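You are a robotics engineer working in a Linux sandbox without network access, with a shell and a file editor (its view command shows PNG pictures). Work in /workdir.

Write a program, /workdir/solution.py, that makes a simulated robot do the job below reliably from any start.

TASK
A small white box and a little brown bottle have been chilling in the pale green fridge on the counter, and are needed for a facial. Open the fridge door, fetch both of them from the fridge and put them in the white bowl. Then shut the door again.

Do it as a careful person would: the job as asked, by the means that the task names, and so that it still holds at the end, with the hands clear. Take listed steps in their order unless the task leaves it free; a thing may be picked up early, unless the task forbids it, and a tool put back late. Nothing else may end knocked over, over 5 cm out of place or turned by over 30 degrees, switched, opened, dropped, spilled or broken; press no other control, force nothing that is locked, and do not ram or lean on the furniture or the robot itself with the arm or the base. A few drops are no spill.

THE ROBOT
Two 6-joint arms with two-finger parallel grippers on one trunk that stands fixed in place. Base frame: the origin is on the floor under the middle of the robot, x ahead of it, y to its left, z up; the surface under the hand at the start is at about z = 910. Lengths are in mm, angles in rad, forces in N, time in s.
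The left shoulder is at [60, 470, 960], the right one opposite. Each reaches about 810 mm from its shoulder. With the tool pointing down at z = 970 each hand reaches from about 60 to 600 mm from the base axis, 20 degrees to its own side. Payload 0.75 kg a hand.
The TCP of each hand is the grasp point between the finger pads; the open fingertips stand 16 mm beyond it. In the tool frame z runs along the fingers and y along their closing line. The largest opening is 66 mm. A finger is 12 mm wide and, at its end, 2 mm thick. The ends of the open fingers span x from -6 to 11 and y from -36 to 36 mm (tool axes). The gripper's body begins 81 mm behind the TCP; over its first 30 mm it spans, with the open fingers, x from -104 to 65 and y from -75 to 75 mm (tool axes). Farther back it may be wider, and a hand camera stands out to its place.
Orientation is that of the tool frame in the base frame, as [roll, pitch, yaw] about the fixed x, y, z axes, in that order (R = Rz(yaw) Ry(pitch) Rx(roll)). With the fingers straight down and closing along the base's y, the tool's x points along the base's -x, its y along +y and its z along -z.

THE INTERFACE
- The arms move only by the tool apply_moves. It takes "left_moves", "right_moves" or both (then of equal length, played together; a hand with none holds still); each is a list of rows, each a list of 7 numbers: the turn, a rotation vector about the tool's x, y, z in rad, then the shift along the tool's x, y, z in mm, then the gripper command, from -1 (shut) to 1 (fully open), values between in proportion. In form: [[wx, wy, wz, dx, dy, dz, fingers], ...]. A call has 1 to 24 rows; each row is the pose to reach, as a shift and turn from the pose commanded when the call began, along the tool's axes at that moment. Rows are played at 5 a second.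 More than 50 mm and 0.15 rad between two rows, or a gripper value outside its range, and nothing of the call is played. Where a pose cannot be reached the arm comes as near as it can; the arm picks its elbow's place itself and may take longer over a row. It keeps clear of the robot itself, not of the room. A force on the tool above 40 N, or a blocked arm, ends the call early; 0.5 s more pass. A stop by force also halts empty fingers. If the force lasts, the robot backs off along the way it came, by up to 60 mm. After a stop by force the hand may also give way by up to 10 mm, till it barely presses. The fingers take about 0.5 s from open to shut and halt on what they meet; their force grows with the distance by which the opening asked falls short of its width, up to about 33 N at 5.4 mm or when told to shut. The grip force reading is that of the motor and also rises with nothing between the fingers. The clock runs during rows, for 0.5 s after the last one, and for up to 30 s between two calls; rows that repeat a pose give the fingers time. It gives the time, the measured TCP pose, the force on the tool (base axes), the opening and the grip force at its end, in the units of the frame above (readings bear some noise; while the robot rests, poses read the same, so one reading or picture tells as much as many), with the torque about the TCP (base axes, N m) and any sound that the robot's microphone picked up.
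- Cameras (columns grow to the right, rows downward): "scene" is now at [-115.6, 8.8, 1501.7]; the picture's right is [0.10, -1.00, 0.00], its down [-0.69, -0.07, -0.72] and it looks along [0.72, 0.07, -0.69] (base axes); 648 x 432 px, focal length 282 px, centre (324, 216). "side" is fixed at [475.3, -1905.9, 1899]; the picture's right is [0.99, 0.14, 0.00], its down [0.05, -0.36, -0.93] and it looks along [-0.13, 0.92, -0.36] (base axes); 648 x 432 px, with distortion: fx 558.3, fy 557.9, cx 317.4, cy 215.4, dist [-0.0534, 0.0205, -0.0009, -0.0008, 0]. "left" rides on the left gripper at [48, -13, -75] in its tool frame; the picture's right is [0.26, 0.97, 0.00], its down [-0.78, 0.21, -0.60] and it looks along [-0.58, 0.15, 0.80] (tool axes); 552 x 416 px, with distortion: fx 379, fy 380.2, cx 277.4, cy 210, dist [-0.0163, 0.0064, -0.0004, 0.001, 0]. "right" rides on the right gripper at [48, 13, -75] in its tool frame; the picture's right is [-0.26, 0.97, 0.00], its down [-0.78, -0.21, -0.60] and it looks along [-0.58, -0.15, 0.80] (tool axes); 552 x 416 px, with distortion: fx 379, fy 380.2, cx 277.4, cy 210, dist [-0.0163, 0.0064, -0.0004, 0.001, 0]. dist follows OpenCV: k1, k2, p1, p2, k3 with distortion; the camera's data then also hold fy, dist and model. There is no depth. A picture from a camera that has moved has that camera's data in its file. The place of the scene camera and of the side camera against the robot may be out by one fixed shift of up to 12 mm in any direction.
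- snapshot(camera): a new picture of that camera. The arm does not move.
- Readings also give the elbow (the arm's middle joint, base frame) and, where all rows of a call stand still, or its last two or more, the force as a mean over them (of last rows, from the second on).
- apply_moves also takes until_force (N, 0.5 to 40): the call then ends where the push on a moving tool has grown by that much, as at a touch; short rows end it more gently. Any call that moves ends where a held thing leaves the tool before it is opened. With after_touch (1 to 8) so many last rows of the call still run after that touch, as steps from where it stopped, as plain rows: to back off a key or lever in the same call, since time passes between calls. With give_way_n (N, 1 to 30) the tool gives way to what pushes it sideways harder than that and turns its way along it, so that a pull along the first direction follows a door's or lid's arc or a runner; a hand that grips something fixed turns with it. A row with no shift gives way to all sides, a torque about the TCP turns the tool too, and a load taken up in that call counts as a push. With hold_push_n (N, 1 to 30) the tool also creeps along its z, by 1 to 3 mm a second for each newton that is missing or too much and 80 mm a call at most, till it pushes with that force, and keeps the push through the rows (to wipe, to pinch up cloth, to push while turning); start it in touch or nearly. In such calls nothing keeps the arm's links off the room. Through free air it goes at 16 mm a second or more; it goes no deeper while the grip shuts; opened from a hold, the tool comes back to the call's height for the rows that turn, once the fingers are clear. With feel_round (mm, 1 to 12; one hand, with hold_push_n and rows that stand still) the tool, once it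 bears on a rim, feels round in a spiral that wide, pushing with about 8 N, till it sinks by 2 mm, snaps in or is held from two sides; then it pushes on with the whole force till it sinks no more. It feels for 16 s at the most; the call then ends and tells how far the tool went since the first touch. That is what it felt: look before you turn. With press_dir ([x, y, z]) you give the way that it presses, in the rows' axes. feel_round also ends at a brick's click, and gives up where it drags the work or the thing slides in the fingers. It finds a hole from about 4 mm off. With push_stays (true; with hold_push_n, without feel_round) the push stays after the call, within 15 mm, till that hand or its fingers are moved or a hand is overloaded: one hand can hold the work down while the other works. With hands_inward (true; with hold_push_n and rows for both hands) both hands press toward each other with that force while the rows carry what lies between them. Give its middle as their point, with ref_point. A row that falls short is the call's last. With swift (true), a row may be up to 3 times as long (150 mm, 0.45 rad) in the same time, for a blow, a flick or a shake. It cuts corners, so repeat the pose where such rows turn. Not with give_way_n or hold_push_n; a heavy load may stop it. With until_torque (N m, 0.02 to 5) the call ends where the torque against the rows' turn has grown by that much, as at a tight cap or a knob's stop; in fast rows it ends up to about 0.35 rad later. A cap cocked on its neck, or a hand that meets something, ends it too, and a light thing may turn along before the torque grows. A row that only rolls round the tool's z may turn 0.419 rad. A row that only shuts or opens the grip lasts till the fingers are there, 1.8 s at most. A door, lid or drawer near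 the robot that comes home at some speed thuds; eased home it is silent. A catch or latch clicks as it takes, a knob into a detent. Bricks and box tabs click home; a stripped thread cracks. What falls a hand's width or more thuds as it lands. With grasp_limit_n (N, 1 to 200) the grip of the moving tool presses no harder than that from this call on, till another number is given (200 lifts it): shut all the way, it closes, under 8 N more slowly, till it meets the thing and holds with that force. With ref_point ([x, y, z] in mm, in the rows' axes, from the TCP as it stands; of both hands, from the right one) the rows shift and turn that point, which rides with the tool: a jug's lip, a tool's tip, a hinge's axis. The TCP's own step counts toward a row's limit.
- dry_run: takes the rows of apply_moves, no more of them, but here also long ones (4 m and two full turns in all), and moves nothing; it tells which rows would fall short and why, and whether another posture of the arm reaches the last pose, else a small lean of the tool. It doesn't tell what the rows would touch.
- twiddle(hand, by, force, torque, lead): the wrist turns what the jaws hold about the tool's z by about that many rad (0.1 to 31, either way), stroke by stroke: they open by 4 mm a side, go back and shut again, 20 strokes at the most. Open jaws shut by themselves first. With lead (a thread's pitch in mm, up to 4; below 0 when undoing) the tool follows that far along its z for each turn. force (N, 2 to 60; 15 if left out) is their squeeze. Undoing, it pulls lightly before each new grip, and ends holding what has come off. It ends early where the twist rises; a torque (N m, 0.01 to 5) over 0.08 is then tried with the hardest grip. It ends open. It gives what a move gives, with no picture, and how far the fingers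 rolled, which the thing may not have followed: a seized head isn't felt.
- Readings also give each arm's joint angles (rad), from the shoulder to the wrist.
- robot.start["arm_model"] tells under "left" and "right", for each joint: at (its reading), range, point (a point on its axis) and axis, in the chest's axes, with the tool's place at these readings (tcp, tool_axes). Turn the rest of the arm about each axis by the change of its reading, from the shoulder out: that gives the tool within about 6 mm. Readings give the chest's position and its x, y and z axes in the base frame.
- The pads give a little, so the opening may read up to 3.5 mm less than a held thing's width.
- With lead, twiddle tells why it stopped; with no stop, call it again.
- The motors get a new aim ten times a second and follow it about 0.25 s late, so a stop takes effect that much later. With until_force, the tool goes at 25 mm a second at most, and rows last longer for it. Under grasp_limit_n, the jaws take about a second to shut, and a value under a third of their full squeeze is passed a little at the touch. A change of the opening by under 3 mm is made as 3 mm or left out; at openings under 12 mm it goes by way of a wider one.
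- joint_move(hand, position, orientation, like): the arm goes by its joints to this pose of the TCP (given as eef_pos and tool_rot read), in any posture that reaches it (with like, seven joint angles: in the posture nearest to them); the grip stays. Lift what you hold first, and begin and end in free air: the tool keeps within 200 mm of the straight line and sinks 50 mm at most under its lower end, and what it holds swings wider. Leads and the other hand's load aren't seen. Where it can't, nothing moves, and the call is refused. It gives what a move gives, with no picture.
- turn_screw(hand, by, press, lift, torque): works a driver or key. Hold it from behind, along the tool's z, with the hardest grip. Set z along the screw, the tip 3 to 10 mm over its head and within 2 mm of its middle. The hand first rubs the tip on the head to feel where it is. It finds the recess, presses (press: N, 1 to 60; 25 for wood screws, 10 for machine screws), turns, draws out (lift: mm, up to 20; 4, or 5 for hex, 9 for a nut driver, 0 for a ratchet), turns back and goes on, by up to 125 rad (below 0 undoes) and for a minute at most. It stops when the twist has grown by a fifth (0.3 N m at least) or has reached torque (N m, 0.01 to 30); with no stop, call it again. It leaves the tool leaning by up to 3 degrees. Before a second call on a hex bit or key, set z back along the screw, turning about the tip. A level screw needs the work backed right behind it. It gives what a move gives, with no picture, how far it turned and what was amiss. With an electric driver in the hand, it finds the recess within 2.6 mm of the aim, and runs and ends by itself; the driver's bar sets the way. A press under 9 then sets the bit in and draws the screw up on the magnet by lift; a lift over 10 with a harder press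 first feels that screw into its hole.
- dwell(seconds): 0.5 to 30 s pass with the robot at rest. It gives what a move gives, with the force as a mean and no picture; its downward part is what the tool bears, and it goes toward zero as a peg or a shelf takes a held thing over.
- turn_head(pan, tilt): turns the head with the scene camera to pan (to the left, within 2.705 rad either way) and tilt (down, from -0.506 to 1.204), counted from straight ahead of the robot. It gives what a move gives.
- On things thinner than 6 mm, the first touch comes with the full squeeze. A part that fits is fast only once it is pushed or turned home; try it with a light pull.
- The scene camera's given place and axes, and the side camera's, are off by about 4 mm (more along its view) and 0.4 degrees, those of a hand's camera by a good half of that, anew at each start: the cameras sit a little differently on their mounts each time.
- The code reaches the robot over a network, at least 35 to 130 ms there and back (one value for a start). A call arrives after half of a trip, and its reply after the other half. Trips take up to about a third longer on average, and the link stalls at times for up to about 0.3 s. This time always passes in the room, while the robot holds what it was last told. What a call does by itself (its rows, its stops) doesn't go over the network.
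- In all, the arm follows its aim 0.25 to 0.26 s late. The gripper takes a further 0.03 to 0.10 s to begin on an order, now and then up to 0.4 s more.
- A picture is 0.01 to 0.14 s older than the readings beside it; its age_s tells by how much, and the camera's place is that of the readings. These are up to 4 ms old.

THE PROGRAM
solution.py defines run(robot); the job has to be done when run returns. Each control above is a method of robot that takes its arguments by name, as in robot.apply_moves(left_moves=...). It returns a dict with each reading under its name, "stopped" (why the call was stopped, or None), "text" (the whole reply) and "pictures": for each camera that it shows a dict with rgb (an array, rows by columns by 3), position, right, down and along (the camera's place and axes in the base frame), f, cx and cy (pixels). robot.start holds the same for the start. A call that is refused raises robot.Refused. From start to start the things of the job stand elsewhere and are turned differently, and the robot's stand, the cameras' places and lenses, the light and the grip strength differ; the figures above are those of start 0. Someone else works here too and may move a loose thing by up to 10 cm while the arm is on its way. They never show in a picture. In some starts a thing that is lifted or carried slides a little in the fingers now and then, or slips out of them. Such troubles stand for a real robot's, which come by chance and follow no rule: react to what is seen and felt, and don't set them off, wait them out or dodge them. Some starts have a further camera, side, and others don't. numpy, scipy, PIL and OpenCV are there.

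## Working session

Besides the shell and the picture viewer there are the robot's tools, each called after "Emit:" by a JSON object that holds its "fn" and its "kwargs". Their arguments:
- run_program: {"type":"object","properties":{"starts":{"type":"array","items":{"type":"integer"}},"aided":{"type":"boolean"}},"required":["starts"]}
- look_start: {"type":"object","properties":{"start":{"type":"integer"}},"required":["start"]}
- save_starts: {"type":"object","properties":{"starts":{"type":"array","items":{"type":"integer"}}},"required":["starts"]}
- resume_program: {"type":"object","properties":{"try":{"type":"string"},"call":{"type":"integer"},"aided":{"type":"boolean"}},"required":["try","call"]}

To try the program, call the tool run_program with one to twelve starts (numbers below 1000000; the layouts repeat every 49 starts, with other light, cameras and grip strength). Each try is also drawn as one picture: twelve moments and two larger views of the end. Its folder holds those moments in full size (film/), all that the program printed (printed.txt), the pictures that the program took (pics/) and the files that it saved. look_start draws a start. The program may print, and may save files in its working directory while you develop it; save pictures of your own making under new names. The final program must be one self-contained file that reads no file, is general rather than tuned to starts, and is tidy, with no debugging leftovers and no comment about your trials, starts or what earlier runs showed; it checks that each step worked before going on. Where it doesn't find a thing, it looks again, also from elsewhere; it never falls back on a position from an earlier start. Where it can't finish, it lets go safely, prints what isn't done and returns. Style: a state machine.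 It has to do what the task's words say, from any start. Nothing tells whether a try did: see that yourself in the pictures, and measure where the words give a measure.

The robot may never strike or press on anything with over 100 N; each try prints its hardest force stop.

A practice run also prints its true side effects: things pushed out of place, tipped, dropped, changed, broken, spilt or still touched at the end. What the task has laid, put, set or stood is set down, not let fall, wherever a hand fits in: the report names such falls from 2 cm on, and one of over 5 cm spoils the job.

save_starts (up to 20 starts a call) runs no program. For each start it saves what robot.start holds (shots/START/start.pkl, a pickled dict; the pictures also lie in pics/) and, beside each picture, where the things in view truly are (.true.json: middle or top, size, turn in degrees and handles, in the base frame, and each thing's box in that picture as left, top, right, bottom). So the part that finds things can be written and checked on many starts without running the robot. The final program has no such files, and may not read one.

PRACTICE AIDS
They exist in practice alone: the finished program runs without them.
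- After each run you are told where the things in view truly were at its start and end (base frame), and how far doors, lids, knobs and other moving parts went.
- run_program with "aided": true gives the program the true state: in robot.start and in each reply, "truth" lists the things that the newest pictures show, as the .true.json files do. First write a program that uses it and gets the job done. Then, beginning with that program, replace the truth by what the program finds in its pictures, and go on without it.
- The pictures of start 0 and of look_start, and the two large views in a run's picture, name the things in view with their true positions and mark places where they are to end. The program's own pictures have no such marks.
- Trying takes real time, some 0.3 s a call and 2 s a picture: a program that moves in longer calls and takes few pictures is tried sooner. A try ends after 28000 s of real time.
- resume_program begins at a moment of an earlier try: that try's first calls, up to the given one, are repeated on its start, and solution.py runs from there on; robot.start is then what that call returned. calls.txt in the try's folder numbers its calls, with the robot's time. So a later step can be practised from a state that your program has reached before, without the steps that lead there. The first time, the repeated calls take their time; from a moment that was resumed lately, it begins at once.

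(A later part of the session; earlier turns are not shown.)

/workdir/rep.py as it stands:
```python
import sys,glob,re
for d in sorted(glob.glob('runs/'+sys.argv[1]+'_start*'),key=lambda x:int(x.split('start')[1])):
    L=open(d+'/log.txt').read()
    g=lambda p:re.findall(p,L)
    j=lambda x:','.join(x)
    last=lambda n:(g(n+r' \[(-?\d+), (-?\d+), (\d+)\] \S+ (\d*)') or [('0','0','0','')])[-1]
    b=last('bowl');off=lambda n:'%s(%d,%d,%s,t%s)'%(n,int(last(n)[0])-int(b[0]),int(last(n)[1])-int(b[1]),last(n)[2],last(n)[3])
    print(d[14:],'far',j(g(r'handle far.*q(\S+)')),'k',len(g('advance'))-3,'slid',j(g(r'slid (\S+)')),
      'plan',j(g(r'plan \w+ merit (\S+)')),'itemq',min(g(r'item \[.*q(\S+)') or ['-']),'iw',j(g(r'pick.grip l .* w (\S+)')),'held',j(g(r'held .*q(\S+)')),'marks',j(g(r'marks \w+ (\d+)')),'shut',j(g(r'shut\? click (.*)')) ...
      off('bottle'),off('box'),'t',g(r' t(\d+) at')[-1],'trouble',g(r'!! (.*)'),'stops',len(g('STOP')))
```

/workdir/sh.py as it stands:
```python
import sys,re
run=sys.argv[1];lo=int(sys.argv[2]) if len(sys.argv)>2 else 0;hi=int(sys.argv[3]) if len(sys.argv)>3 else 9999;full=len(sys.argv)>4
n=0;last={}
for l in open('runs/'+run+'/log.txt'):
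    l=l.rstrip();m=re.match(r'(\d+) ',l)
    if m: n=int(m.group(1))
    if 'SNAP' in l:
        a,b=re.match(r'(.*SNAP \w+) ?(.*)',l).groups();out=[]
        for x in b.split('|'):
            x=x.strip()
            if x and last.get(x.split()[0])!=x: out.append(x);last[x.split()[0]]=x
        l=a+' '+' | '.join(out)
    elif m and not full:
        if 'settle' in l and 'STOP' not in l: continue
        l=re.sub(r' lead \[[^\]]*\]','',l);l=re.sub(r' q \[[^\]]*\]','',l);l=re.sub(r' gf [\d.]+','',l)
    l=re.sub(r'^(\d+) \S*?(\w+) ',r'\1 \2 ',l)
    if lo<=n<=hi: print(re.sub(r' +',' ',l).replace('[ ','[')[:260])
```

Emit:
{"fn": "run_program", "kwargs": {"starts": [7,46,48,10,4,2,5,57,89,85,44,15], "aided": true}}

```text
start 7: the program ran to its end; ended at 157 s after 124 calls; force stops 0; side effects: none; picture: runs/020_start7/film.png
truly, at the start (base frame, mm): skincare fridge door middle [463.0, -49.0, 1070.0], turned to 0.0 degrees (shut 0.0, open 115.0); manicure soak bowl middle [341.0, 279.0, 938.0], turned -6.0 degrees; coconut oil bottle middle [430.0, 510.0, 979.0], turned -90.0 degrees; cooling globe middle [400.0, 410.0, 972.0], turned 90.0 degrees; almond oil bottle middle [430.0, 610.0, 979.0], turned -90.0 degrees; cooling globe middle [520.0, 410.0, 972.0], turned 90.0 degrees; teal wax pot middle [400.0, 730.0, 954.0], turned 90.0 degrees; skincare fridge middle [620.0, -50.0, 1065.0], turned -90.0 degrees; jade roller stone middle [550.0, 295.0, 921.0], turned to 1.6 degrees (shut 0.0, open 360.0); massage oil warmer power switch middle [626.0, 555.0, 945.0], turned to -10.0 degrees (shut -10.0, open 10.0); jade roller middle [550.0, 233.0, 918.0], turned -180.0 degrees; massage oil warmer middle [680.0, 550.0, 965.0],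 turned -90.0 degrees
truly, at the end (base frame, mm): skincare fridge door middle [460.0, -51.0, 1070.0], turned to 0.0 degrees (shut 0.0, open 115.0); lavender oil bottle middle [366.0, 270.0, 960.0], turned 112.0 degrees; manicure soak bowl middle [341.0, 279.0, 938.0], turned -6.0 degrees; eye gel box middle [327.0, 285.0, 966.0], turned 89.0 degrees; coconut oil bottle middle [430.0, 510.0, 979.0], turned -90.0 degrees; cooling globe middle [400.0, 410.0, 972.0], turned 90.0 degrees; almond oil bottle middle [430.0, 610.0, 979.0], turned -90.0 degrees; cooling globe middle [520.0, 410.0, 972.0], turned 90.0 degrees; teal wax pot middle [400.0, 730.0, 954.0], turned 90.0 degrees; jade roller stone middle [550.0, 295.0, 921.0], turned to 1.6 degrees (shut 0.0, open 360.0)
truly, parts that move: skincare fridge door turns from 0 (shut) to 115 (open) degrees: 0 at the start, 0 to 94.9 on the way, 0 at the end; jade roller stone turns from 0 (shut) to 360 (open) degrees: 1.6 at the start, 1.6 to 1.6 on the way, 1.6 at the end; massage oil warmer power switch turns from -10 (shut) to 10 (open) degrees: -10 at the start, -10 to -10 on the way, -10 at the end
Both are in the bowl and the door is shut.

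start 46: the program ran to its end; ended at 150 s after 119 calls; force stops 0; side effects: none; picture: runs/020_start46/film.png
truly, at the start (base frame, mm): skincare fridge door middle [463.0, -49.0, 1070.0], turned to 0.0 degrees (shut 0.0, open 115.0); manicure soak bowl middle [429.0, 246.0, 938.0], turned -179.0 degrees; skincare fridge power switch middle [530.0, -189.0, 960.0], turned to -10.0 degrees (shut -10.0, open 10.0); skincare fridge middle [620.0, -50.0, 1065.0], turned -90.0 degrees; jade roller middle [550.0, 233.0, 918.0], turned 180.0 degrees; cooling globe middle [400.0, 410.0, 972.0], turned 90.0 degrees; jade roller stone middle [550.0, 295.0, 921.0], turned to 1.6 degrees (shut 0.0, open 360.0)
truly, at the end (base frame, mm): skincare fridge door middle [462.0, -53.0, 1070.0], turned to 0.0 degrees (shut 0.0, open 115.0); lavender oil bottle middle [444.0, 250.0, 960.0], turned 84.0 degrees; manicure soak bowl middle [429.0, 246.0, 938.0], turned -180.0 degrees; eye gel box middle [410.0, 254.0, 966.0], turned 87.0 degrees; coconut oil bottle middle [430.0, 510.0, 979.0], turned -90.0 degrees; cooling globe middle [400.0, 410.0, 972.0], turned 90.0 degrees; almond oil bottle middle [430.0, 610.0, 979.0], turned -90.0 degrees; cooling globe middle [520.0, 410.0, 972.0], turned 90.0 degrees; teal wax pot middle [400.0, 730.0, 954.0], turned 90.0 degrees; jade roller stone middle [550.0, 295.0, 921.0], turned to 1.6 degrees (shut 0.0, open 360.0); skincare fridge power switch middle [532.0, -191.0, 960.0], turned to -10.0 degrees (shut -10.0, open 10.0)
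truly, parts that move: skincare fridge door turns from 0 (shut) to 115 (open) degrees: 0 at the start, 0 to 97.4 on the way, 0 at the end; skincare fridge power switch turns from -10 (shut) to 10 (open) degrees: -10 at the start, -10 to -10 on the way, -10 at the end; jade roller stone turns from 0 (shut) to 360 (open) degrees: 1.6 at the start, 1.6 to 1.6 on the way, 1.6 at the end; massage oil warmer power switch turns from -10 (shut) to 10 (open) degrees: -10 at the start, -10 to -10 on the way, -10 at the end
Both are in the bowl and the door is shut.

start 48: the program ran to its end; ended at 215 s after 170 calls; force stops 0; side effects: none; picture: runs/020_start48/film.png
truly, at the start (base frame, mm): skincare fridge door middle [563.0, 51.0, 1070.0], turned to 0.0 degrees (shut 0.0, open 115.0); manicure soak bowl middle [463.0, 212.0, 938.0], turned -107.0 degrees
truly, at the end (base frame, mm): skincare fridge door middle [563.0, 51.0, 1070.0], turned to 0.0 degrees (shut 0.0, open 115.0); lavender oil bottle middle [456.0, 251.0, 961.0], turned 95.0 degrees; manicure soak bowl middle [439.0, 254.0, 938.0], turned -115.0 degrees; eye gel box middle [418.0, 252.0, 966.0], turned 88.0 degrees; cooling globe middle [500.0, 510.0, 972.0], turned 90.0 degrees; coconut oil bottle middle [530.0, 610.0, 979.0], turned -90.0 degrees; almond oil bottle middle [530.0, 710.0, 979.0], turned -90.0 degrees; cooling globe middle [620.0, 510.0, 972.0], turned 90.0 degrees
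truly, parts that move: skincare fridge door turns from 0 (shut) to 115 (open) degrees: 0 at the start, 0 to 97.1 on the way, 0 at the end; jade roller stone turns from 0 (shut) to 360 (open) degrees: 1.6 at the start, 1.6 to 1.6 on the way, 1.6 at the end
Both are in the bowl and the door is shut.

start 10: the program ran to its end; ended at 159 s after 125 calls; force stops 1, the hardest at 40 N; side effects: none; picture: runs/020_start10/film.png
truly, at the start (base frame, mm): skincare fridge door middle [463.0, -149.0, 1070.0], turned to 0.0 degrees (shut 0.0, open 115.0); manicure soak bowl middle [345.0, 131.0, 938.0], turned 146.0 degrees; almond oil bottle middle [430.0, 510.0, 979.0], turned -90.0 degrees; coconut oil bottle middle [430.0, 410.0, 979.0], turned -90.0 degrees; cooling globe middle [400.0, 310.0, 972.0], turned 90.0 degrees; teal wax pot middle [400.0, 630.0, 954.0], turned 90.0 degrees; skincare fridge power switch middle [530.0, -289.0, 960.0], turned to -10.0 degrees (shut -10.0, open 10.0); cooling globe middle [520.0, 310.0, 972.0], turned 90.0 degrees; skincare fridge middle [620.0, -150.0, 1065.0], turned -90.0 degrees; massage oil warmer power switch middle [626.0, 455.0, 945.0], turned to -10.0 degrees (shut -10.0, open 10.0); massage oil warmer middle [680.0, 450.0, 965.0], turned -90.0 degrees
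truly, at the end (base frame, mm): skincare fridge door middle [461.0, -145.0, 1070.0], turned to 0.0 degrees (shut 0.0, open 115.0); lavender oil bottle middle [363.0, 119.0, 961.0], turned 84.0 degrees; manicure soak bowl middle [344.0, 131.0, 938.0], turned 146.0 degrees; eye gel box middle [326.0, 136.0, 966.0], turned 118.0 degrees; coconut oil bottle middle [430.0, 410.0, 979.0], turned -90.0 degrees; almond oil bottle middle [430.0, 510.0, 979.0], turned -90.0 degrees; cooling globe middle [400.0, 310.0, 972.0], turned 90.0 degrees; teal wax pot middle [400.0, 630.0, 954.0], turned 90.0 degrees; cooling globe middle [520.0, 310.0, 972.0], turned 90.0 degrees; massage oil warmer power switch middle [626.0, 455.0, 945.0], turned to -10.0 degrees (shut -10.0, open 10.0)
truly, parts that move: skincare fridge door turns from 0 (shut) to 115 (open) degrees: 0 at the start, 0 to 96.5 on the way, 0 at the end; skincare fridge power switch turns from -10 (shut) to 10 (open) degrees: -10 at the start, -10 to -10 on the way, -10 at the end; massage oil warmer power switch turns from -10 (shut) to 10 (open) degrees: -10 at the start, -10 to -10 on the way, -10 at the end; jade roller stone turns from 0 (shut) to 360 (open) degrees: 1.6 at the start, 1.6 to 1.6 on the way, 1.6 at the end
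Both are in the bowl and the door is shut.

start 4: the program ran to its end; ended at 229 s after 180 calls; force stops 5, the hardest at 40 N; side effects: mini fridge was pushed out of place; picture: runs/020_start4/film.png
truly, at the start (base frame, mm): skincare fridge door middle [513.0, 51.0, 1070.0], turned to 0.0 degrees (shut 0.0, open 115.0); manicure soak bowl middle [412.0, 376.0, 938.0], turned 51.0 degrees; jade roller middle [600.0, 333.0, 918.0], turned 180.0 degrees; skincare fridge middle [670.0, 50.0, 1065.0], turned -90.0 degrees; cooling globe middle [450.0, 510.0, 972.0], turned 90.0 degrees; jade roller stone middle [600.0, 395.0, 921.0], turned to 1.6 degrees (shut 0.0, open 360.0)
truly, at the end (base frame, mm): skincare fridge door middle [469.0, 191.0, 1070.0], turned to 0.0 degrees (shut 0.0, open 115.0); manicure soak bowl middle [412.0, 376.0, 938.0], turned 52.0 degrees; cooling globe middle [450.0, 510.0, 972.0], turned 90.0 degrees; coconut oil bottle middle [480.0, 610.0, 979.0], turned -90.0 degrees; cooling globe middle [570.0, 510.0, 972.0], turned 90.0 degrees; almond oil bottle middle [480.0, 710.0, 979.0], turned -90.0 degrees; jade roller stone middle [600.0, 443.0, 921.0], turned to 204.1 degrees (shut 0.0, open 360.0); jade roller middle [604.0, 381.0, 918.0], turned -176.0 degrees
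truly, parts that move: skincare fridge door turns from 0 (shut) to 115 (open) degrees: 0 at the start, 0 to 0.1 on the way, 0 at the end; jade roller stone turns from 0 (shut) to 360 (open) degrees: 1.6 at the start, 1.6 to 204.1 on the way, 204.1 at the end; massage oil warmer power switch turns from -10 (shut) to 10 (open) degrees: -10 at the start, -10 to -10 on the way, -10 at the end
open_door: the door sticks
open_door: the door sticks
open_door: the door sticks
open_door: the right arm was stopped: stopped in row 15 (right hand): the force on the tool passed its limit at 40 N (the readings are from after the stop); the commanded pose is now the measured one
shut_door: the left arm was stopped: stopped (left hand): the force on the tool passed its limit at 40 N (the readings are from after the stop); the commanded pose is now the measured one
regain_door: I can't see the door
regain_door: I can't see the door
regain_door: I can't see the door
regain_door: I can't see the door
Not done: the bottle is not in the bowl; the box is not in the bowl; the door may not be shut

start 2: the program ran to its end; ended at 161 s after 124 calls; force stops 0; side effects: none; picture: runs/020_start2/film.png
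truly, at the start (base frame, mm): skincare fridge door middle [463.0, -49.0, 1070.0], turned to 0.0 degrees (shut 0.0, open 115.0); manicure soak bowl middle [403.0, 282.0, 938.0], turned -23.0 degrees; coconut oil bottle middle [430.0, 510.0, 979.0], turned -90.0 degrees; cooling globe middle [400.0, 410.0, 972.0], turned 90.0 degrees; almond oil bottle middle [430.0, 610.0, 979.0], turned -90.0 degrees; cooling globe middle [520.0, 410.0, 972.0], turned 90.0 degrees; teal wax pot middle [400.0, 730.0, 954.0], turned 90.0 degrees; jade roller stone middle [550.0, 295.0, 921.0], turned to 1.6 degrees (shut 0.0, open 360.0); skincare fridge middle [620.0, -50.0, 1065.0], turned -90.0 degrees; massage oil warmer power switch middle [626.0, 555.0, 945.0], turned to -10.0 degrees (shut -10.0, open 10.0); jade roller middle [550.0, 233.0, 918.0], turned 180.0 degrees; massage oil warmer middle [680.0, 550.0, 965.0], turned -90.0 degrees
truly, at the end (base frame, mm): skincare fridge door middle [462.0, -52.0, 1070.0], turned to 0.0 degrees (shut 0.0, open 115.0); lavender oil bottle middle [429.0, 282.0, 960.0], turned 104.0 degrees; manicure soak bowl middle [403.0, 282.0, 938.0], turned -23.0 degrees; eye gel box middle [381.0, 283.0, 966.0], turned 93.0 degrees; coconut oil bottle middle [430.0, 510.0, 979.0], turned -90.0 degrees; cooling globe middle [400.0, 410.0, 972.0], turned 90.0 degrees; almond oil bottle middle [430.0, 610.0, 979.0], turned -90.0 degrees; cooling globe middle [520.0, 410.0, 972.0], turned 90.0 degrees; teal wax pot middle [400.0, 730.0, 954.0], turned 90.0 degrees; jade roller stone middle [550.0, 295.0, 921.0], turned to 1.6 degrees (shut 0.0, open 360.0); skincare fridge power switch middle [531.0, -191.0, 960.0], turned to -10.0 degrees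 (shut -10.0, open 10.0)
truly, parts that move: skincare fridge door turns from 0 (shut) to 115 (open) degrees: 0 at the start, 0 to 98.4 on the way, 0 at the end; jade roller stone turns from 0 (shut) to 360 (open) degrees: 1.6 at the start, 1.6 to 1.6 on the way, 1.6 at the end; massage oil warmer power switch turns from -10 (shut) to 10 (open) degrees: -10 at the start, -10 to -10 on the way, -10 at the end; skincare fridge power switch turns from -10 (shut) to 10 (open) degrees: -10 at the start, -10 to -10 on the way, -10 at the end
Both are in the bowl and the door is shut.

start 5: the program ran to its end; ended at 149 s after 122 calls; force stops 0; side effects: none; picture: runs/020_start5/film.png
truly, at the start (base frame, mm): skincare fridge door middle [463.0, -49.0, 1070.0], turned to 0.0 degrees (shut 0.0, open 115.0); manicure soak bowl middle [414.0, 183.0, 938.0], turned 96.0 degrees; coconut oil bottle middle [430.0, 510.0, 979.0], turned -90.0 degrees; cooling globe middle [400.0, 410.0, 972.0], turned 90.0 degrees; almond oil bottle middle [430.0, 610.0, 979.0], turned -90.0 degrees; cooling globe middle [520.0, 410.0, 972.0], turned 90.0 degrees; skincare fridge power switch middle [530.0, -189.0, 960.0], turned to -10.0 degrees (shut -10.0, open 10.0); teal wax pot middle [400.0, 730.0, 954.0], turned 90.0 degrees; jade roller stone middle [550.0, 295.0, 921.0], turned to 1.6 degrees (shut 0.0, open 360.0); massage oil warmer power switch middle [626.0, 555.0, 945.0], turned to -10.0 degrees (shut -10.0, open 10.0); skincare fridge middle [620.0, -50.0, 1065.0], turned -90.0 degrees; jade roller middle [550.0, 233.0, 918.0], turned -180.0 degrees; massage oil warmer middle [680.0, 550.0, 965.0], turned -90.0 degrees
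truly, at the end (base frame, mm): skincare fridge door middle [461.0, -45.0, 1070.0], turned to 0.0 degrees (shut 0.0, open 115.0); lavender oil bottle middle [435.0, 183.0, 960.0], turned 88.0 degrees; manicure soak bowl middle [414.0, 183.0, 938.0], turned 96.0 degrees; eye gel box middle [392.0, 191.0, 966.0], turned 73.0 degrees; coconut oil bottle middle [430.0, 510.0, 979.0], turned -90.0 degrees; cooling globe middle [400.0, 410.0, 972.0], turned 90.0 degrees; almond oil bottle middle [430.0, 610.0, 979.0], turned -90.0 degrees; cooling globe middle [520.0, 410.0, 972.0], turned 90.0 degrees; teal wax pot middle [400.0, 730.0, 954.0], turned 90.0 degrees; jade roller stone middle [550.0, 295.0, 921.0], turned to 1.6 degrees (shut 0.0, open 360.0); skincare fridge power switch middle [526.0, -186.0, 960.0], turned to -10.0 degrees (shut -10.0, open 10.0)
truly, parts that move: skincare fridge door turns from 0 (shut) to 115 (open) degrees: 0 at the start, 0 to 96.4 on the way, 0 at the end; skincare fridge power switch turns from -10 (shut) to 10 (open) degrees: -10 at the start, -10 to -10 on the way, -10 at the end; jade roller stone turns from 0 (shut) to 360 (open) degrees: 1.6 at the start, 1.6 to 1.6 on the way, 1.6 at the end; massage oil warmer power switch turns from -10 (shut) to 10 (open) degrees: -10 at the start, -10 to -10 on the way, -10 at the end
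Both are in the bowl and the door is shut.

start 57: the program ran to its end; ended at 203 s after 179 calls; force stops 0; side effects: none; picture: runs/020_start57/film.png
truly, at the start (base frame, mm): skincare fridge door middle [563.0, 51.0, 1070.0], turned to 0.0 degrees (shut 0.0, open 115.0); manicure soak bowl middle [520.0, 339.0, 938.0], turned 76.0 degrees; cooling globe middle [500.0, 510.0, 972.0], turned 90.0 degrees
truly, at the end (base frame, mm): skincare fridge door middle [561.0, 54.0, 1070.0], turned to 0.0 degrees (shut 0.0, open 115.0); lavender oil bottle middle [535.0, 342.0, 960.0], turned 112.0 degrees; manicure soak bowl middle [520.0, 339.0, 938.0], turned 76.0 degrees; eye gel box middle [497.0, 334.0, 966.0], turned 98.0 degrees; cooling globe middle [500.0, 510.0, 972.0], turned 90.0 degrees; coconut oil bottle middle [530.0, 610.0, 979.0], turned -90.0 degrees; almond oil bottle middle [530.0, 710.0, 979.0], turned -90.0 degrees; cooling globe middle [620.0, 510.0, 972.0], turned 90.0 degrees
truly, parts that move: skincare fridge door turns from 0 (shut) to 115 (open) degrees: 0 at the start, 0 to 94.2 on the way, 0 at the end; jade roller stone turns from 0 (shut) to 360 (open) degrees: 1.6 at the start, 1.6 to 1.6 on the way, 1.6 at the end; skincare fridge power switch turns from -10 (shut) to 10 (open) degrees: -10 at the start, -10 to -10 on the way, -10 at the end; massage oil warmer power switch turns from -10 (shut) to 10 (open) degrees: -10 at the start, -10 to -10 on the way, -10 at the end
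Both are in the bowl and the door is shut.

start 89: the program ran to its end; ended at 200 s after 171 calls; force stops 0; side effects: none; picture: runs/020_start89/film.png
truly, at the start (base frame, mm): skincare fridge door middle [563.0, 51.0, 1070.0], turned to 0.0 degrees (shut 0.0, open 115.0); manicure soak bowl middle [482.0, 227.0, 938.0], turned 106.0 degrees; cooling globe middle [500.0, 510.0, 972.0], turned 90.0 degrees
truly, at the end (base frame, mm): skincare fridge door middle [562.0, 49.0, 1070.0], turned to 0.0 degrees (shut 0.0, open 115.0); lavender oil bottle middle [501.0, 248.0, 960.0], turned 104.0 degrees; manicure soak bowl middle [475.0, 255.0, 938.0], turned 106.0 degrees; eye gel box middle [461.0, 249.0, 966.0], turned 91.0 degrees; cooling globe middle [500.0, 510.0, 972.0], turned 90.0 degrees; coconut oil bottle middle [530.0, 610.0, 979.0], turned -90.0 degrees; almond oil bottle middle [530.0, 710.0, 979.0], turned -90.0 degrees; cooling globe middle [620.0, 510.0, 972.0], turned 90.0 degrees
truly, parts that move: skincare fridge door turns from 0 (shut) to 115 (open) degrees: 0 at the start, 0 to 96.7 on the way, 0 at the end; jade roller stone turns from 0 (shut) to 360 (open) degrees: 1.6 at the start, 1.6 to 1.6 on the way, 1.6 at the end; skincare fridge power switch turns from -10 (shut) to 10 (open) degrees: -10 at the start, -10 to -10 on the way, -10 at the end
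Both are in the bowl and the door is shut.

start 85: the program ran to its end; ended at 190 s after 152 calls; force stops 0; side effects: none; picture: runs/020_start85/film.png
truly, at the start (base frame, mm): skincare fridge door middle [563.0, 51.0, 1070.0], turned to 0.0 degrees (shut 0.0, open 115.0); manicure soak bowl middle [464.0, 318.0, 938.0], turned 69.0 degrees
truly, at the end (base frame, mm): skincare fridge door middle [562.0, 51.0, 1070.0], turned to 0.0 degrees (shut 0.0, open 115.0); manicure soak bowl middle [464.0, 318.0, 938.0], turned 69.0 degrees; eye gel box middle [447.0, 311.0, 966.0], turned 95.0 degrees; cooling globe middle [500.0, 510.0, 972.0], turned 90.0 degrees; coconut oil bottle middle [530.0, 610.0, 979.0], turned -90.0 degrees; almond oil bottle middle [530.0, 710.0, 979.0], turned -90.0 degrees; cooling globe middle [620.0, 510.0, 972.0], turned 90.0 degrees
truly, parts that move: skincare fridge door turns from 0 (shut) to 115 (open) degrees: 0 at the start, 0 to 94.9 on the way, 0 at the end; jade roller stone turns from 0 (shut) to 360 (open) degrees: 1.6 at the start, 1.6 to 1.6 on the way, 1.6 at the end; skincare fridge power switch turns from -10 (shut) to 10 (open) degrees: -10 at the start, -10 to -10 on the way, -10 at the end; massage oil warmer power switch turns from -10 (shut) to 10 (open) degrees: -10 at the start, -10 to -10 on the way, -10 at the end
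Both are in the bowl and the door is shut.

start 44: the program ran to its end; ended at 164 s after 131 calls; force stops 5, the hardest at 40 N; side effects: none; picture: runs/020_start44/film.png
truly, at the start (base frame, mm): skincare fridge door middle [513.0, -99.0, 1070.0], turned to 0.0 degrees (shut 0.0, open 115.0); manicure soak bowl middle [376.0, 141.0, 938.0], turned -4.0 degrees; coconut oil bottle middle [480.0, 460.0, 979.0], turned -90.0 degrees; almond oil bottle middle [480.0, 560.0, 979.0], turned -90.0 degrees; cooling globe middle [450.0, 360.0, 972.0], turned 90.0 degrees; teal wax pot middle [450.0, 680.0, 954.0], turned 90.0 degrees; cooling globe middle [570.0, 360.0, 972.0], turned 90.0 degrees; skincare fridge middle [670.0, -100.0, 1065.0], turned -90.0 degrees; massage oil warmer power switch middle [676.0, 505.0, 945.0], turned to -10.0 degrees (shut -10.0, open 10.0); jade roller stone middle [600.0, 245.0, 921.0], turned to 1.6 degrees (shut 0.0, open 360.0)
truly, at the end (base frame, mm): skincare fridge door middle [512.0, -101.0, 1070.0], turned to 0.0 degrees (shut 0.0, open 115.0); lavender oil bottle middle [397.0, 131.0, 960.0], turned 85.0 degrees; manicure soak bowl middle [376.0, 141.0, 938.0], turned -4.0 degrees; eye gel box middle [360.0, 149.0, 966.0], turned 116.0 degrees; coconut oil bottle middle [480.0, 460.0, 979.0], turned -90.0 degrees; cooling globe middle [450.0, 360.0, 972.0], turned 90.0 degrees; almond oil bottle middle [480.0, 560.0, 979.0], turned -90.0 degrees; teal wax pot middle [450.0, 680.0, 954.0], turned 90.0 degrees; cooling globe middle [570.0, 360.0, 972.0], turned 90.0 degrees; skincare fridge power switch middle [581.0, -240.0, 960.0], turned to -10.0 degrees (shut -10.0, open 10.0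)
truly, parts that move: skincare fridge door turns from 0 (shut) to 115 (open) degrees: 0 at the start, 0 to 98.2 on the way, 0 at the end; massage oil warmer power switch turns from -10 (shut) to 10 (open) degrees: -10 at the start, -10 to -10 on the way, -10 at the end; jade roller stone turns from 0 (shut) to 360 (open) degrees: 1.6 at the start, 1.6 to 1.6 on the way, 1.6 at the end; skincare fridge power switch turns from -10 (shut) to 10 (open) degrees: -10 at the start, -10 to -10 on the way, -10 at the end
Both are in the bowl and the door is shut.

start 15: the program ran to its end; ended at 173 s after 137 calls; force stops 0; side effects: none; picture: runs/020_start15/film.png
truly, at the start (base frame, mm): skincare fridge door middle [513.0, -49.0, 1070.0], turned to 0.0 degrees (shut 0.0, open 115.0); manicure soak bowl middle [378.0, 132.0, 938.0], turned 133.0 degrees; coconut oil bottle middle [480.0, 510.0, 979.0], turned -90.0 degrees; cooling globe middle [450.0, 410.0, 972.0], turned 90.0 degrees; almond oil bottle middle [480.0, 610.0, 979.0], turned -90.0 degrees; cooling globe middle [570.0, 410.0, 972.0], turned 90.0 degrees; teal wax pot middle [450.0, 730.0, 954.0], turned 90.0 degrees; skincare fridge power switch middle [580.0, -189.0, 960.0], turned to -10.0 degrees (shut -10.0, open 10.0); jade roller stone middle [600.0, 295.0, 921.0], turned to 1.6 degrees (shut 0.0, open 360.0); skincare fridge middle [670.0, -50.0, 1065.0], turned -90.0 degrees; massage oil warmer power switch middle [676.0, 555.0, 945.0], turned to -10.0 degrees (shut -10.0, open 10.0)
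truly, at the end (base frame, mm): skincare fridge door middle [516.0, -54.0, 1070.0], turned to 0.0 degrees (shut 0.0, open 115.0); lavender oil bottle middle [386.0, 131.0, 961.0], turned 85.0 degrees; manicure soak bowl middle [369.0, 140.0, 938.0], turned 127.0 degrees; eye gel box middle [353.0, 144.0, 966.0], turned 96.0 degrees; cooling globe middle [450.0, 410.0, 972.0], turned 90.0 degrees; coconut oil bottle middle [480.0, 510.0, 979.0], turned -90.0 degrees; almond oil bottle middle [480.0, 610.0, 979.0], turned -90.0 degrees; cooling globe middle [570.0, 410.0, 972.0], turned 90.0 degrees; teal wax pot middle [450.0, 730.0, 954.0], turned 90.0 degrees
truly, parts that move: skincare fridge door turns from 0 (shut) to 115 (open) degrees: 0 at the start, 0 to 96.5 on the way, 0 at the end; skincare fridge power switch turns from -10 (shut) to 10 (open) degrees: -10 at the start, -10 to -10 on the way, -10 at the end; jade roller stone turns from 0 (shut) to 360 (open) degrees: 1.6 at the start, 1.6 to 1.6 on the way, 1.6 at the end; massage oil warmer power switch turns from -10 (shut) to 10 (open) degrees: -10 at the start, -10 to -10 on the way, -10 at the end
Both are in the bowl and the door is shut.
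```

```bash
cd /workdir && python3 rep.py 020 | cut -c1-330; python3 sh.py 020_start4 0 110 | cut -c1-170
```

```text
2 far 0.94 k 4 slid 0.0 plan 6.3,11.8 itemq 0.60 iw 12.2,34.6 held 0.50,0.48,0.71,0.65 marks 1975,1994 shut True angle 0.5 bottle(26,0,960,t) box(-22,1,966,t) t 161 trouble [] stops 0
4 far 0.82,0.72,0.75,0.90 k 17 slid 2.6,4.1,2.3 plan  itemq - iw  held  marks  shut  bottle(-412,-376,0,t) box(-412,-376,0,t) t 229 trouble ['open_door: the door sticks', 'open_door: the door sticks', 'open_door: the door sticks', 'open_door: the right arm was stopped: stopped in row 15 (right hand): the force on the tool passed
5 far 0.94 k 4 slid 0.6 plan 6.7,15.1 itemq 0.55 iw 11.2,34.6 held 0.47,0.47,0.63,0.61 marks 2191,1489 shut True angle 0.3 bottle(21,0,960,t) box(-22,8,966,t) t 149 trouble [] stops 0
7 far 0.92 k 5 slid 2.6 plan 7.0,11.5 itemq 0.65 iw 12.3,35.3 held 0.52,0.47,0.72,0.64 marks 1945,6244 shut True angle -0.4 bottle(25,-9,960,t) box(-14,6,966,t) t 156 trouble [] stops 0
10 far 0.94 k 4 slid 5.2 plan 1.9,-6.3 itemq 0.56 iw 26.1,44.7 held 0.52,0.54,0.48,0.60 marks 1709,13524 shut True angle -2.1 bottle(19,-12,961,t) box(-18,5,966,t) t 159 trouble [] stops 1
15 far 0.94 k 5 slid 0.4 plan 6.4,7.7 itemq 0.65 iw 12.4,42.7 held 0.55,0.49,0.71,0.71 marks 1838,2032 shut True angle 0.3 bottle(17,-9,961,t) box(-16,4,966,t) t 172 trouble [] stops 0
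44 far 0.94 k 5 slid 0.2 plan 3.4,-3.6 itemq 0.59 iw 11.8,43.0 held 0.58,0.49,0.54,0.60 marks 1973,14433 shut True angle 0.1 bottle(21,-10,960,t) box(-16,8,966,t) t 164 trouble [] stops 5
46 far 0.96 k 4 slid 0.0 plan 3.7,14.6 itemq 0.64 iw 12.2,34.3 held 0.49,0.47,0.71,0.63 marks 1922,1518 shut True angle 1.5 bottle(15,4,960,t) box(-19,8,966,t) t 149 trouble [] stops 0
48 far 0.87,0.93,0.94 k 7 slid 0.1 plan 5.8,15.7 itemq 0.60 iw 12.0,36.7 held 0.52,0.47,0.68,0.66 marks 2337,2673 shut True angle -0.9 bottle(17,-3,961,t) box(-21,-2,966,t) t 215 trouble [] stops 0
57 far 0.84,0.75,0.93 k 7 slid 0.0 plan 6.9,15.4 itemq 0.58 iw 10.0,32.8 held 0.49,0.48,0.48,0.66,0.61 marks 2307,1901 shut True angle -0.7 bottle(15,3,960,t) box(-23,-5,966,t) t 203 trouble [] stops 1
85 far 0.84,0.91,0.94 k 6 slid 0.2 plan 7.1,15.6 itemq 0.58 iw 12.1,36.5 held 0.52,0.48,0.76,0.65 marks 2025,1905 shut True angle 0.3 bottle(18,1,960,t) box(-17,-7,966,t) t 190 trouble [] stops 0
89 far 0.69,0.75,0.93 k 7 slid 0.0 plan 6.4,15.5 itemq 0.58 iw 11.2,35.2 held 0.53,0.47,0.78,0.67 marks 2052,1809 shut True angle 0.3 bottle(26,-7,960,t) box(-14,-6,966,t) t 200 trouble [] stops 0
== survey
1 travel l t2 at [260.6 451. 1203.2] err [0.6 1. 3.2] F [7.3 -1.2 11.9] w 66.1
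2 travel r t3 at [262.4 -450.2 1202.9] err [2.4 -0.2 2.9] F [7.3 -0.3 11.8] w 66.1
4 overview SNAP scene door [513, 51, 1070] 0.0 | bowl [412, 376, 938] 51.0
 fridge [676.6 45.2 910. ] -0.2 q0.92 s0.66
 see_bowl [420.4 375.9 910. ] q1.00 s0.69
5 joint_move l t7 at [280.6 298. 1198.8] err [20.6 -152. -1.2] F [2.7 -8.6 9.4] w 66.1
6 sight_bowl l t9 at [374.7 367.4 1073.3] err [-1.4 -0.4 3.3] F [-1.2 -0.4 4.2] w 66.1
7 overview SNAP scene fridge [670, 50, 1065] -90.0
 see_bowl [420.1 374. 910. ] q0.96 s0.51
8 look SNAP left 
 spot_bowl [-13.2 1.1 2.6] [-1. 0.6 0. ] q1.00
9 withdraw l t10 at [376.5 366.5 1131.6] err [0.4 -1.3 -8.4] F [1.5 0.4 -8.6] w 66.1
10 travel l t11 at [282.1 299.6 1195.4] err [2.1 -0.4 -4.6] F [1.8 0.3 -8.3] w 66.1
== clear_way
 lack -127.7
== open_door
11 travel r t12 at [261.7 -450. 1202.5] err [1.7 0. 2.5] F [5.3 -0.6 5.9] w 66.1
 far look 230 leeway 22
12 sight_handle r t15 at [302.7 4.3 1072.2] err [-0.1 -3.7 -2.8] F [-4.1 -16.1 -3.1] w 66.1
13 look SNAP right 
 handle far [-11.1 5. 5.3] q0.82
14 sight_handle r t18 at [387.4 95.3 1061.3] err [-3.3 -0.9 -4.5] F [-8.1 -17.1 1.5] w 66.1
16 look SNAP right 
 handle near [2.8 13.3 3.9] q0.58 shift [-10.3 3.9 0. ]
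17 sight_handle r t20 at [423.1 120.5 1062.3] err [1. -0.2 -0. ] F [-9.6 -19.1 -0.9] w 66.1
18 look SNAP right 
 handle near [1.9 11.6 -9.3] q0.44 shift [-10. 3.4 0. ]
19 take_handle r t21 at [450.4 143.2 1058. ] err [1.3 0.6 -1.3] F [-13.4 -21.6 1.1] w 31.9
20 take_handle r t22 at [469.5 159.8 1055. ] err [1.3 1.2 -2.1] F [-12. -21.6 3.2] w 31.9
21 grip r t24 at [471.5 159.2 1055.6] err [3.3 0.6 -1.5] F [-5.3 -8.5 4.2] w 9.1
 anchor [3.3 0.6 0. ] shift [-6.7 4. 0. ] angle 0.0
22 joint_move l t26 at [259.7 450.2 1199.9] err [-20.3 150.2 -0.1] F [-6.7 -0.2 -13.8] w 66.1
23 hold_fridge l t30 at [581. 162.3 1257.9] err [2.2 1.7 -2.1] F [5.3 -1.9 8.5] w 0.0
24 hold_fridge l t34 at [576.5 163.5 1236.7] err [-2.3 2.9 -23.3] F [13.3 -6.1 23.6] w 0.0
25 unlatch r t35 at [471.5 159.1 1055.6] err [10.9 -3.1 -1.5] F [14.2 14.4 2.2] w 9.1
 advance -0.0 T 6.0
26 unlatch r t36 at [470.8 158.6 1055.8] err [17.1 -6.5 -1.3] F [20.7 22.5 2.4] w 9.1
 advance 0.7 T 8.0
27 unlatch r t36 at [469.9 158. 1056. ] err [23.2 -10.1 -1.1] F [20.7 17.4 3.3] w 9.1
 advance 1.6 T 10.3
28 unlatch r t37 at [468.9 157.5 1055.9] err [29.1 -13.5 -1.2] F [25.5 22.8 2.8] w 9.1
 advance 2.6 T 12.1
29 unlatch r t38 at [467.8 156.9 1056. ] err [34.9 -17.1 -1.1] F [29.6 26.1 2.8] w 9.1
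 advance 3.7 T 14.2
30 unlatch r t39 at [467.5 156. 1055.5] err [41.5 -20.9 -1.6] F [-2.8 -5.4 -1.4] w 9.1 STOP stopped in row 1 (right hand): the force on the tool passed its limit at 40 N 
 advance 4.0 T -0.0
31 unlatch r t40 at [462.9 152.4 1056.1] err [28.8 -14.9 -1. ] F [24.2 26.1 -2.3] w 9.1
 advance 8.6 T 9.5
32 unlatch r t41 at [458.6 149.4 1055.8] err [22.5 -10.9 -1.4] F [20.5 25.7 -4.2] w 9.1
 advance 12.9 T 6.4
33 unlatch r t42 at [455. 145.9 1055.7] err [16.9 -7.1 -1.5] F [18.9 26.6 -4.5] w 9.1
 advance 16.5 T 4.6
34 overview SNAP scene door [504, 41, 1070] 0.1 | fridge [661, 53, 1065] -85.0
 see_bowl [420.2 375.8 910. ] q1.00 s0.69
 see_cabinet [674.4 42.7 910. ] 8.4 q0.90 s0.38
 slid 2.6
35 swing r t44 at [463.5 163.8 1055.6] err [-8. 4.6 -1.5] F [-16.2 -24.1 0.8] w 9.1
!! open_door: the door sticks
== regain_door
36 release_fridge l t46 at [452.3 270. 1337.3] err [-5.6 5. -32.7] F [11.1 -4.6 11. ] w 0.0
37 joint_move l t48 at [264.7 448.4 1201.6] err [-193.2 183.4 -168.4] F [7.8 -1.3 9.8] w 0.0
38 relax r t49 at [463.6 164.1 1055.7] err [0.1 0.3 -1.4] F [-12.4 -24.3 -1.3] w 8.7
39 grip r t50 at [463.7 164.3 1057.9] err [0.2 0.5 0.8] F [-6.1 -10.5 -1.6] w 35.7
40 leave_handle r t54 at [297.8 -61. 1141.8] err [1.7 2.6 6.9] F [8.2 13.9 1.5] w 35.7
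41 joint_move r t57 at [263.9 -449.5 1196. ] err [-32.2 -385.9 61.1] F [1.5 2.1 -9.3] w 35.7
42 travel l t59 at [263.2 448.7 1200.7] err [3.2 -1.3 0.7] F [-0.4 1.7 0.4] w 65.7
43 travel r t61 at [263.6 -449.6 1196.8] err [3.6 0.4 -3.2] F [-0.3 0. 0.7] w 65.7
44 overview SNAP scene door [507, 56, 1070] 0.0 | fridge [664, 59, 1065] -89.0
 see_door [504. -81.3 910. ] 1.5 q0.73 s0.50
 see_cabinet [676.4 54.4 910. ] 1.0 q0.64 s0.35
== clear_way
 lack -124.2
== open_door
45 travel r t62 at [263.6 -449.6 1196.8] err [3.6 0.4 -3.2] F [0.5 0.4 1.2] w 65.7
 far look 230 leeway 24
46 sight_handle r t65 at [287.5 11. 1068.2] err [0.1 -4.3 -6.8] F [-3.9 -16.3 -2.9] w 65.7
47 look SNAP right 
 handle far [-10. 5.7 5.5] q0.72
48 sight_handle r t67 at [379.5 100.9 1057.8] err [-3.4 0.3 -8.8] F [-7.3 -16.9 1.2] w 65.7
51 look SNAP right 
 handle near [4. 14. 13.] q0.66 shift [-9.1 4.5 0. ]
52 sight_handle r t71 at [413.8 124.3 1065.2] err [-0.3 -0.8 2.4] F [-9.8 -18.6 -0.5] w 65.7
54 look SNAP right 
 handle near [2.5 12.2 -8.1] q0.44 shift [-8.9 4.2 0. ]
55 take_handle r t73 at [440.8 147.7 1058.7] err [-0.1 0.3 -0.8] F [-12. -21.6 0.9] w 31.9
56 take_handle r t74 at [459.8 163.8 1054.9] err [-0.1 0.4 -2.2] F [-12.5 -21.7 2.5] w 31.9
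57 grip r t75 at [462.1 162.9 1054.8] err [2.2 -0.5 -2.3] F [-6.6 -15.6 1.8] w 9.9
 anchor [2.2 -0.6 0. ] shift [-6.7 3.6 0. ] angle 0.5
58 travel l t76 at [263.4 448.5 1200.5] err [3.4 -1.5 0.5] F [-0.2 0.8 -0.7] w 65.7
59 hold_fridge l t80 at [574.8 169.4 1258.5] err [3.2 2.1 -1.5] F [5.3 -1.6 8.8] w 0.0
60 hold_fridge l t84 at [568.7 172.2 1236.2] err [-2.9 4.9 -23.8] F [14.1 -4.5 29. ] w 0.0
61 unlatch r t85 at [462.2 163.1 1054.6] err [11.1 -2.6 -2.5] F [20.7 27.8 0.7] w 9.5
 advance -0.1 T 6.1
62 unlatch r t86 at [461.6 162.4 1054.8] err [17.4 -6.1 -2.3] F [0.3 1.2 -0.7] w 9.5 STOP stopped in row 1 (right hand): the force on the tool passed its limit at 40 N (t
 advance 0.5 T -0.3
63 unlatch r t88 at [456.6 157.8 1054.9] err [15.9 -6. -2.2] F [20.3 27.6 -4.8] w 9.5
 advance 5.6 T 5.9
64 unlatch r t89 at [452.5 153.8 1054.8] err [16.7 -6.4 -2.4] F [19.5 29.1 -4.9] w 9.5
 advance 9.8 T 4.5
65 unlatch r t90 at [448.5 149.9 1054.9] err [17.4 -6.4 -2.3] F [19.5 29.2 -4.7] w 9.1
 advance 13.8 T 4.4
66 overview SNAP scene door [499, 46, 1070] 0.1 | fridge [656, 60, 1065] -85.0
 see_bowl [420.2 375.7 910. ] q1.00 s0.69
 see_cabinet [665.6 49.4 910. ] 8.4 q0.89 s0.39
 slid 4.1
67 swing r t92 at [457.2 167.1 1054.9] err [-7.1 3.9 -2.2] F [-15.7 -28. -2.7] w 9.1
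!! open_door: the door sticks
== regain_door
68 release_fridge l t94 at [442.4 278.6 1334.6] err [-7.9 7.3 -35.4] F [10.3 -5.2 11.3] w 0.0
69 joint_move l t96 at [265. 447.8 1201.5] err [-185.3 176.5 -168.5] F [8.1 -1.9 10. ] w 0.0
70 relax r t97 at [457.3 167.4 1055.2] err [0.1 0.3 -1.9] F [-5.7 -17.4 -3.5] w 9.1
71 grip r t98 at [458. 167. 1061.8] err [0.8 -0.1 4.7] F [-5.9 -12.9 -1.3] w 36.1
72 leave_handle r t102 at [292. -58.8 1145.9] err [0.2 2.3 11. ] F [6.3 14.5 1.4] w 36.1
73 joint_move r t105 at [263.5 -449.5 1196.2] err [-28.3 -388.4 61.3] F [0.4 2.6 -10.8] w 36.1
74 travel l t107 at [263.1 448.4 1200.8] err [3.1 -1.6 0.8] F [1.4 2.1 2.4] w 65.7
75 travel r t108 at [263.1 -449.3 1197. ] err [3.1 0.7 -3. ] F [-0.7 -0.5 1.6] w 66.1
76 overview SNAP scene door [502, 61, 1070] 0.0 | fridge [660, 66, 1065] -88.0
 see_door [500.9 -76.8 910. ] 2.1 q0.72 s0.50
 see_cabinet [671.9 62.5 910. ] 1.0 q0.63 s0.34
== clear_way
 lack -119.1
== open_door
77 travel r t109 at [263.1 -449.3 1197. ] err [3.1 0.7 -3. ] F [0.2 0.1 0.6] w 66.1
 far look 230 leeway 24
78 sight_handle r t112 at [282.3 15.8 1069.5] err [-0.3 -2.5 -5.5] F [-4.2 -15.8 -3.6] w 66.1
79 look SNAP right 
 handle far [-10.7 5.4 5.6] q0.75
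80 sight_handle r t115 at [374.2 103.5 1058.2] err [-3. -0.7 -9.2] F [-6.8 -16.4 1.2] w 66.1
83 look SNAP right 
 handle near [1. 11.9 10.9] q0.59 shift [-9.7 4.1 0. ]
84 sight_handle r t118 at [408. 128.9 1065. ] err [-0.4 0.1 1.7] F [-10.2 -20.7 -0.4] w 66.1
85 look SNAP right 
 handle near [1.7 11.8 13.6] q0.52 shift [-9.6 3.9 0. ]
86 take_handle r t120 at [435.1 152.8 1060.3] err [0.1 1.6 0.6] F [-11.8 -21.9 1.4] w 31.9
87 take_handle r t121 at [454. 168.3 1056.1] err [0.1 0.9 -1. ] F [-11.3 -22.8 2.7] w 31.9
88 grip r t122 at [457. 167.3 1056.4] err [3.1 -0.1 -0.7] F [-8.3 -16.4 3.1] w 9.5
 anchor [3.1 -0.2 0. ] shift [-6.5 3.9 0. ] angle 1.1
89 travel l t123 at [263. 448.8 1201.2] err [3. -1.2 1.2] F [-1.3 -1.1 -1.4] w 65.7
90 hold_fridge l t126 at [571.1 173.3 1257.6] err [2.5 1.5 -2.4] F [5.7 -1.9 9.1] w 0.0
91 hold_fridge l t131 at [563.4 177.8 1235.7] err [-5.2 6. -24.3] F [16.8 -4.8 32.9] w 0.0
92 unlatch r t132 at [457.2 167.4 1056.3] err [11.2 -2.6 -0.8] F [15.7 21.4 2.4] w 9.1
 advance -0.2 T 4.8
93 unlatch r t132 at [456.7 167.2 1056.3] err [17.7 -5.6 -0.8] F [23.3 26.1 1.3] w 9.1
 advance 0.3 T 9.6
94 unlatch r t133 at [456.2 166.2 1056.3] err [24.2 -9.4 -0.8] F [-0.8 0. 0.6] w 9.1 STOP stopped in row 1 (right hand): the force on the tool passed its limit at 40 N (t
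 advance 0.8 T -0.7
95 unlatch r t135 at [452.8 163.1 1056.6] err [18.4 -7. -0.5] F [20.1 28.7 -6. ] w 9.1
 advance 4.3 T 5.6
96 unlatch r t136 at [448.9 159.4 1056.7] err [17.6 -6.4 -0.5] F [19.7 30.6 -4.4] w 9.1
 advance 8.2 T 4.4
97 unlatch r t137 at [445.2 155.8 1056.5] err [16.9 -5.3 -0.7] F [18.7 28.8 -5.8] w 9.1
 advance 12.0 T 4.3
98 overview SNAP scene door [496, 52, 1070] 0.1 | fridge [653, 66, 1065] -84.0
 see_bowl [420.1 375.7 910. ] q1.00 s0.69
 see_cabinet [663.4 55.7 910. ] 9.4 q0.87 s0.35
 slid 2.3
99 swing r t139 at [453.7 172.9 1056.3] err [-7.9 4.9 -0.8] F [-14.3 -28.3 -1.3] w 9.1
!! open_door: the door sticks
== regain_door
100 release_fridge l t141 at [436. 284.5 1331.3] err [-10.9 9.2 -38.7] F [10.4 -4.2 10.4] w 0.0
101 joint_move l t143 at [264.2 448.2 1201.4] err [-182.7 172.9 -168.6] F [7. -2.7 11.3] w 0.0
102 relax r t144 at [453.9 173.4 1056.4] err [0.2 0.5 -0.7] F [-12.6 -30.3 -2.7] w 9.1
103 grip r t146 at [454.3 173.9 1063.1] err [0.6 1. 6. ] F [0.2 0.2 -2. ] w 36.1
104 leave_handle r t150 at [289.2 -57.8 1147.7] err [1. 1.3 12.8] F [7.3 14.3 1.2] w 36.1
105 joint_move r t152 at [264. -449.5 1195.8] err [-24.2 -390.4 60.9] F [0. 2. -10.7] w 36.1
106 travel l t154 at [263.1 449. 1200.5] err [3.1 -1. 0.5] F [0.3 1.5 0.9] w 65.7
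107 travel r t156 at [263.8 -449.4 1196.7] err [3.8 0.6 -3.3] F [0. -0.3 1.6] w 66.1
108 overview SNAP scene door [499, 67, 1070] 0.0 | fridge [656, 73, 1065] -87.0
 see_door [498.8 -71. 910. ] 2.5 q0.72 s0.50
 see_cabinet [668.6 70.5 910. ] 1.9 q0.62 s0.34
== clear_way
 lack -113.0
== open_door
109 travel l t157 at [263.1 449. 1200.5] err [3.1 -1. 0.5] F [0.6 1.5 0.1] w 65.7
 far look 230 leeway 47
110 sight_handle l t159 at [218.1 195.5 1079.7] err [0. 2.2 2.1] F [0.2 -2.2 5.7] w 65.7
```

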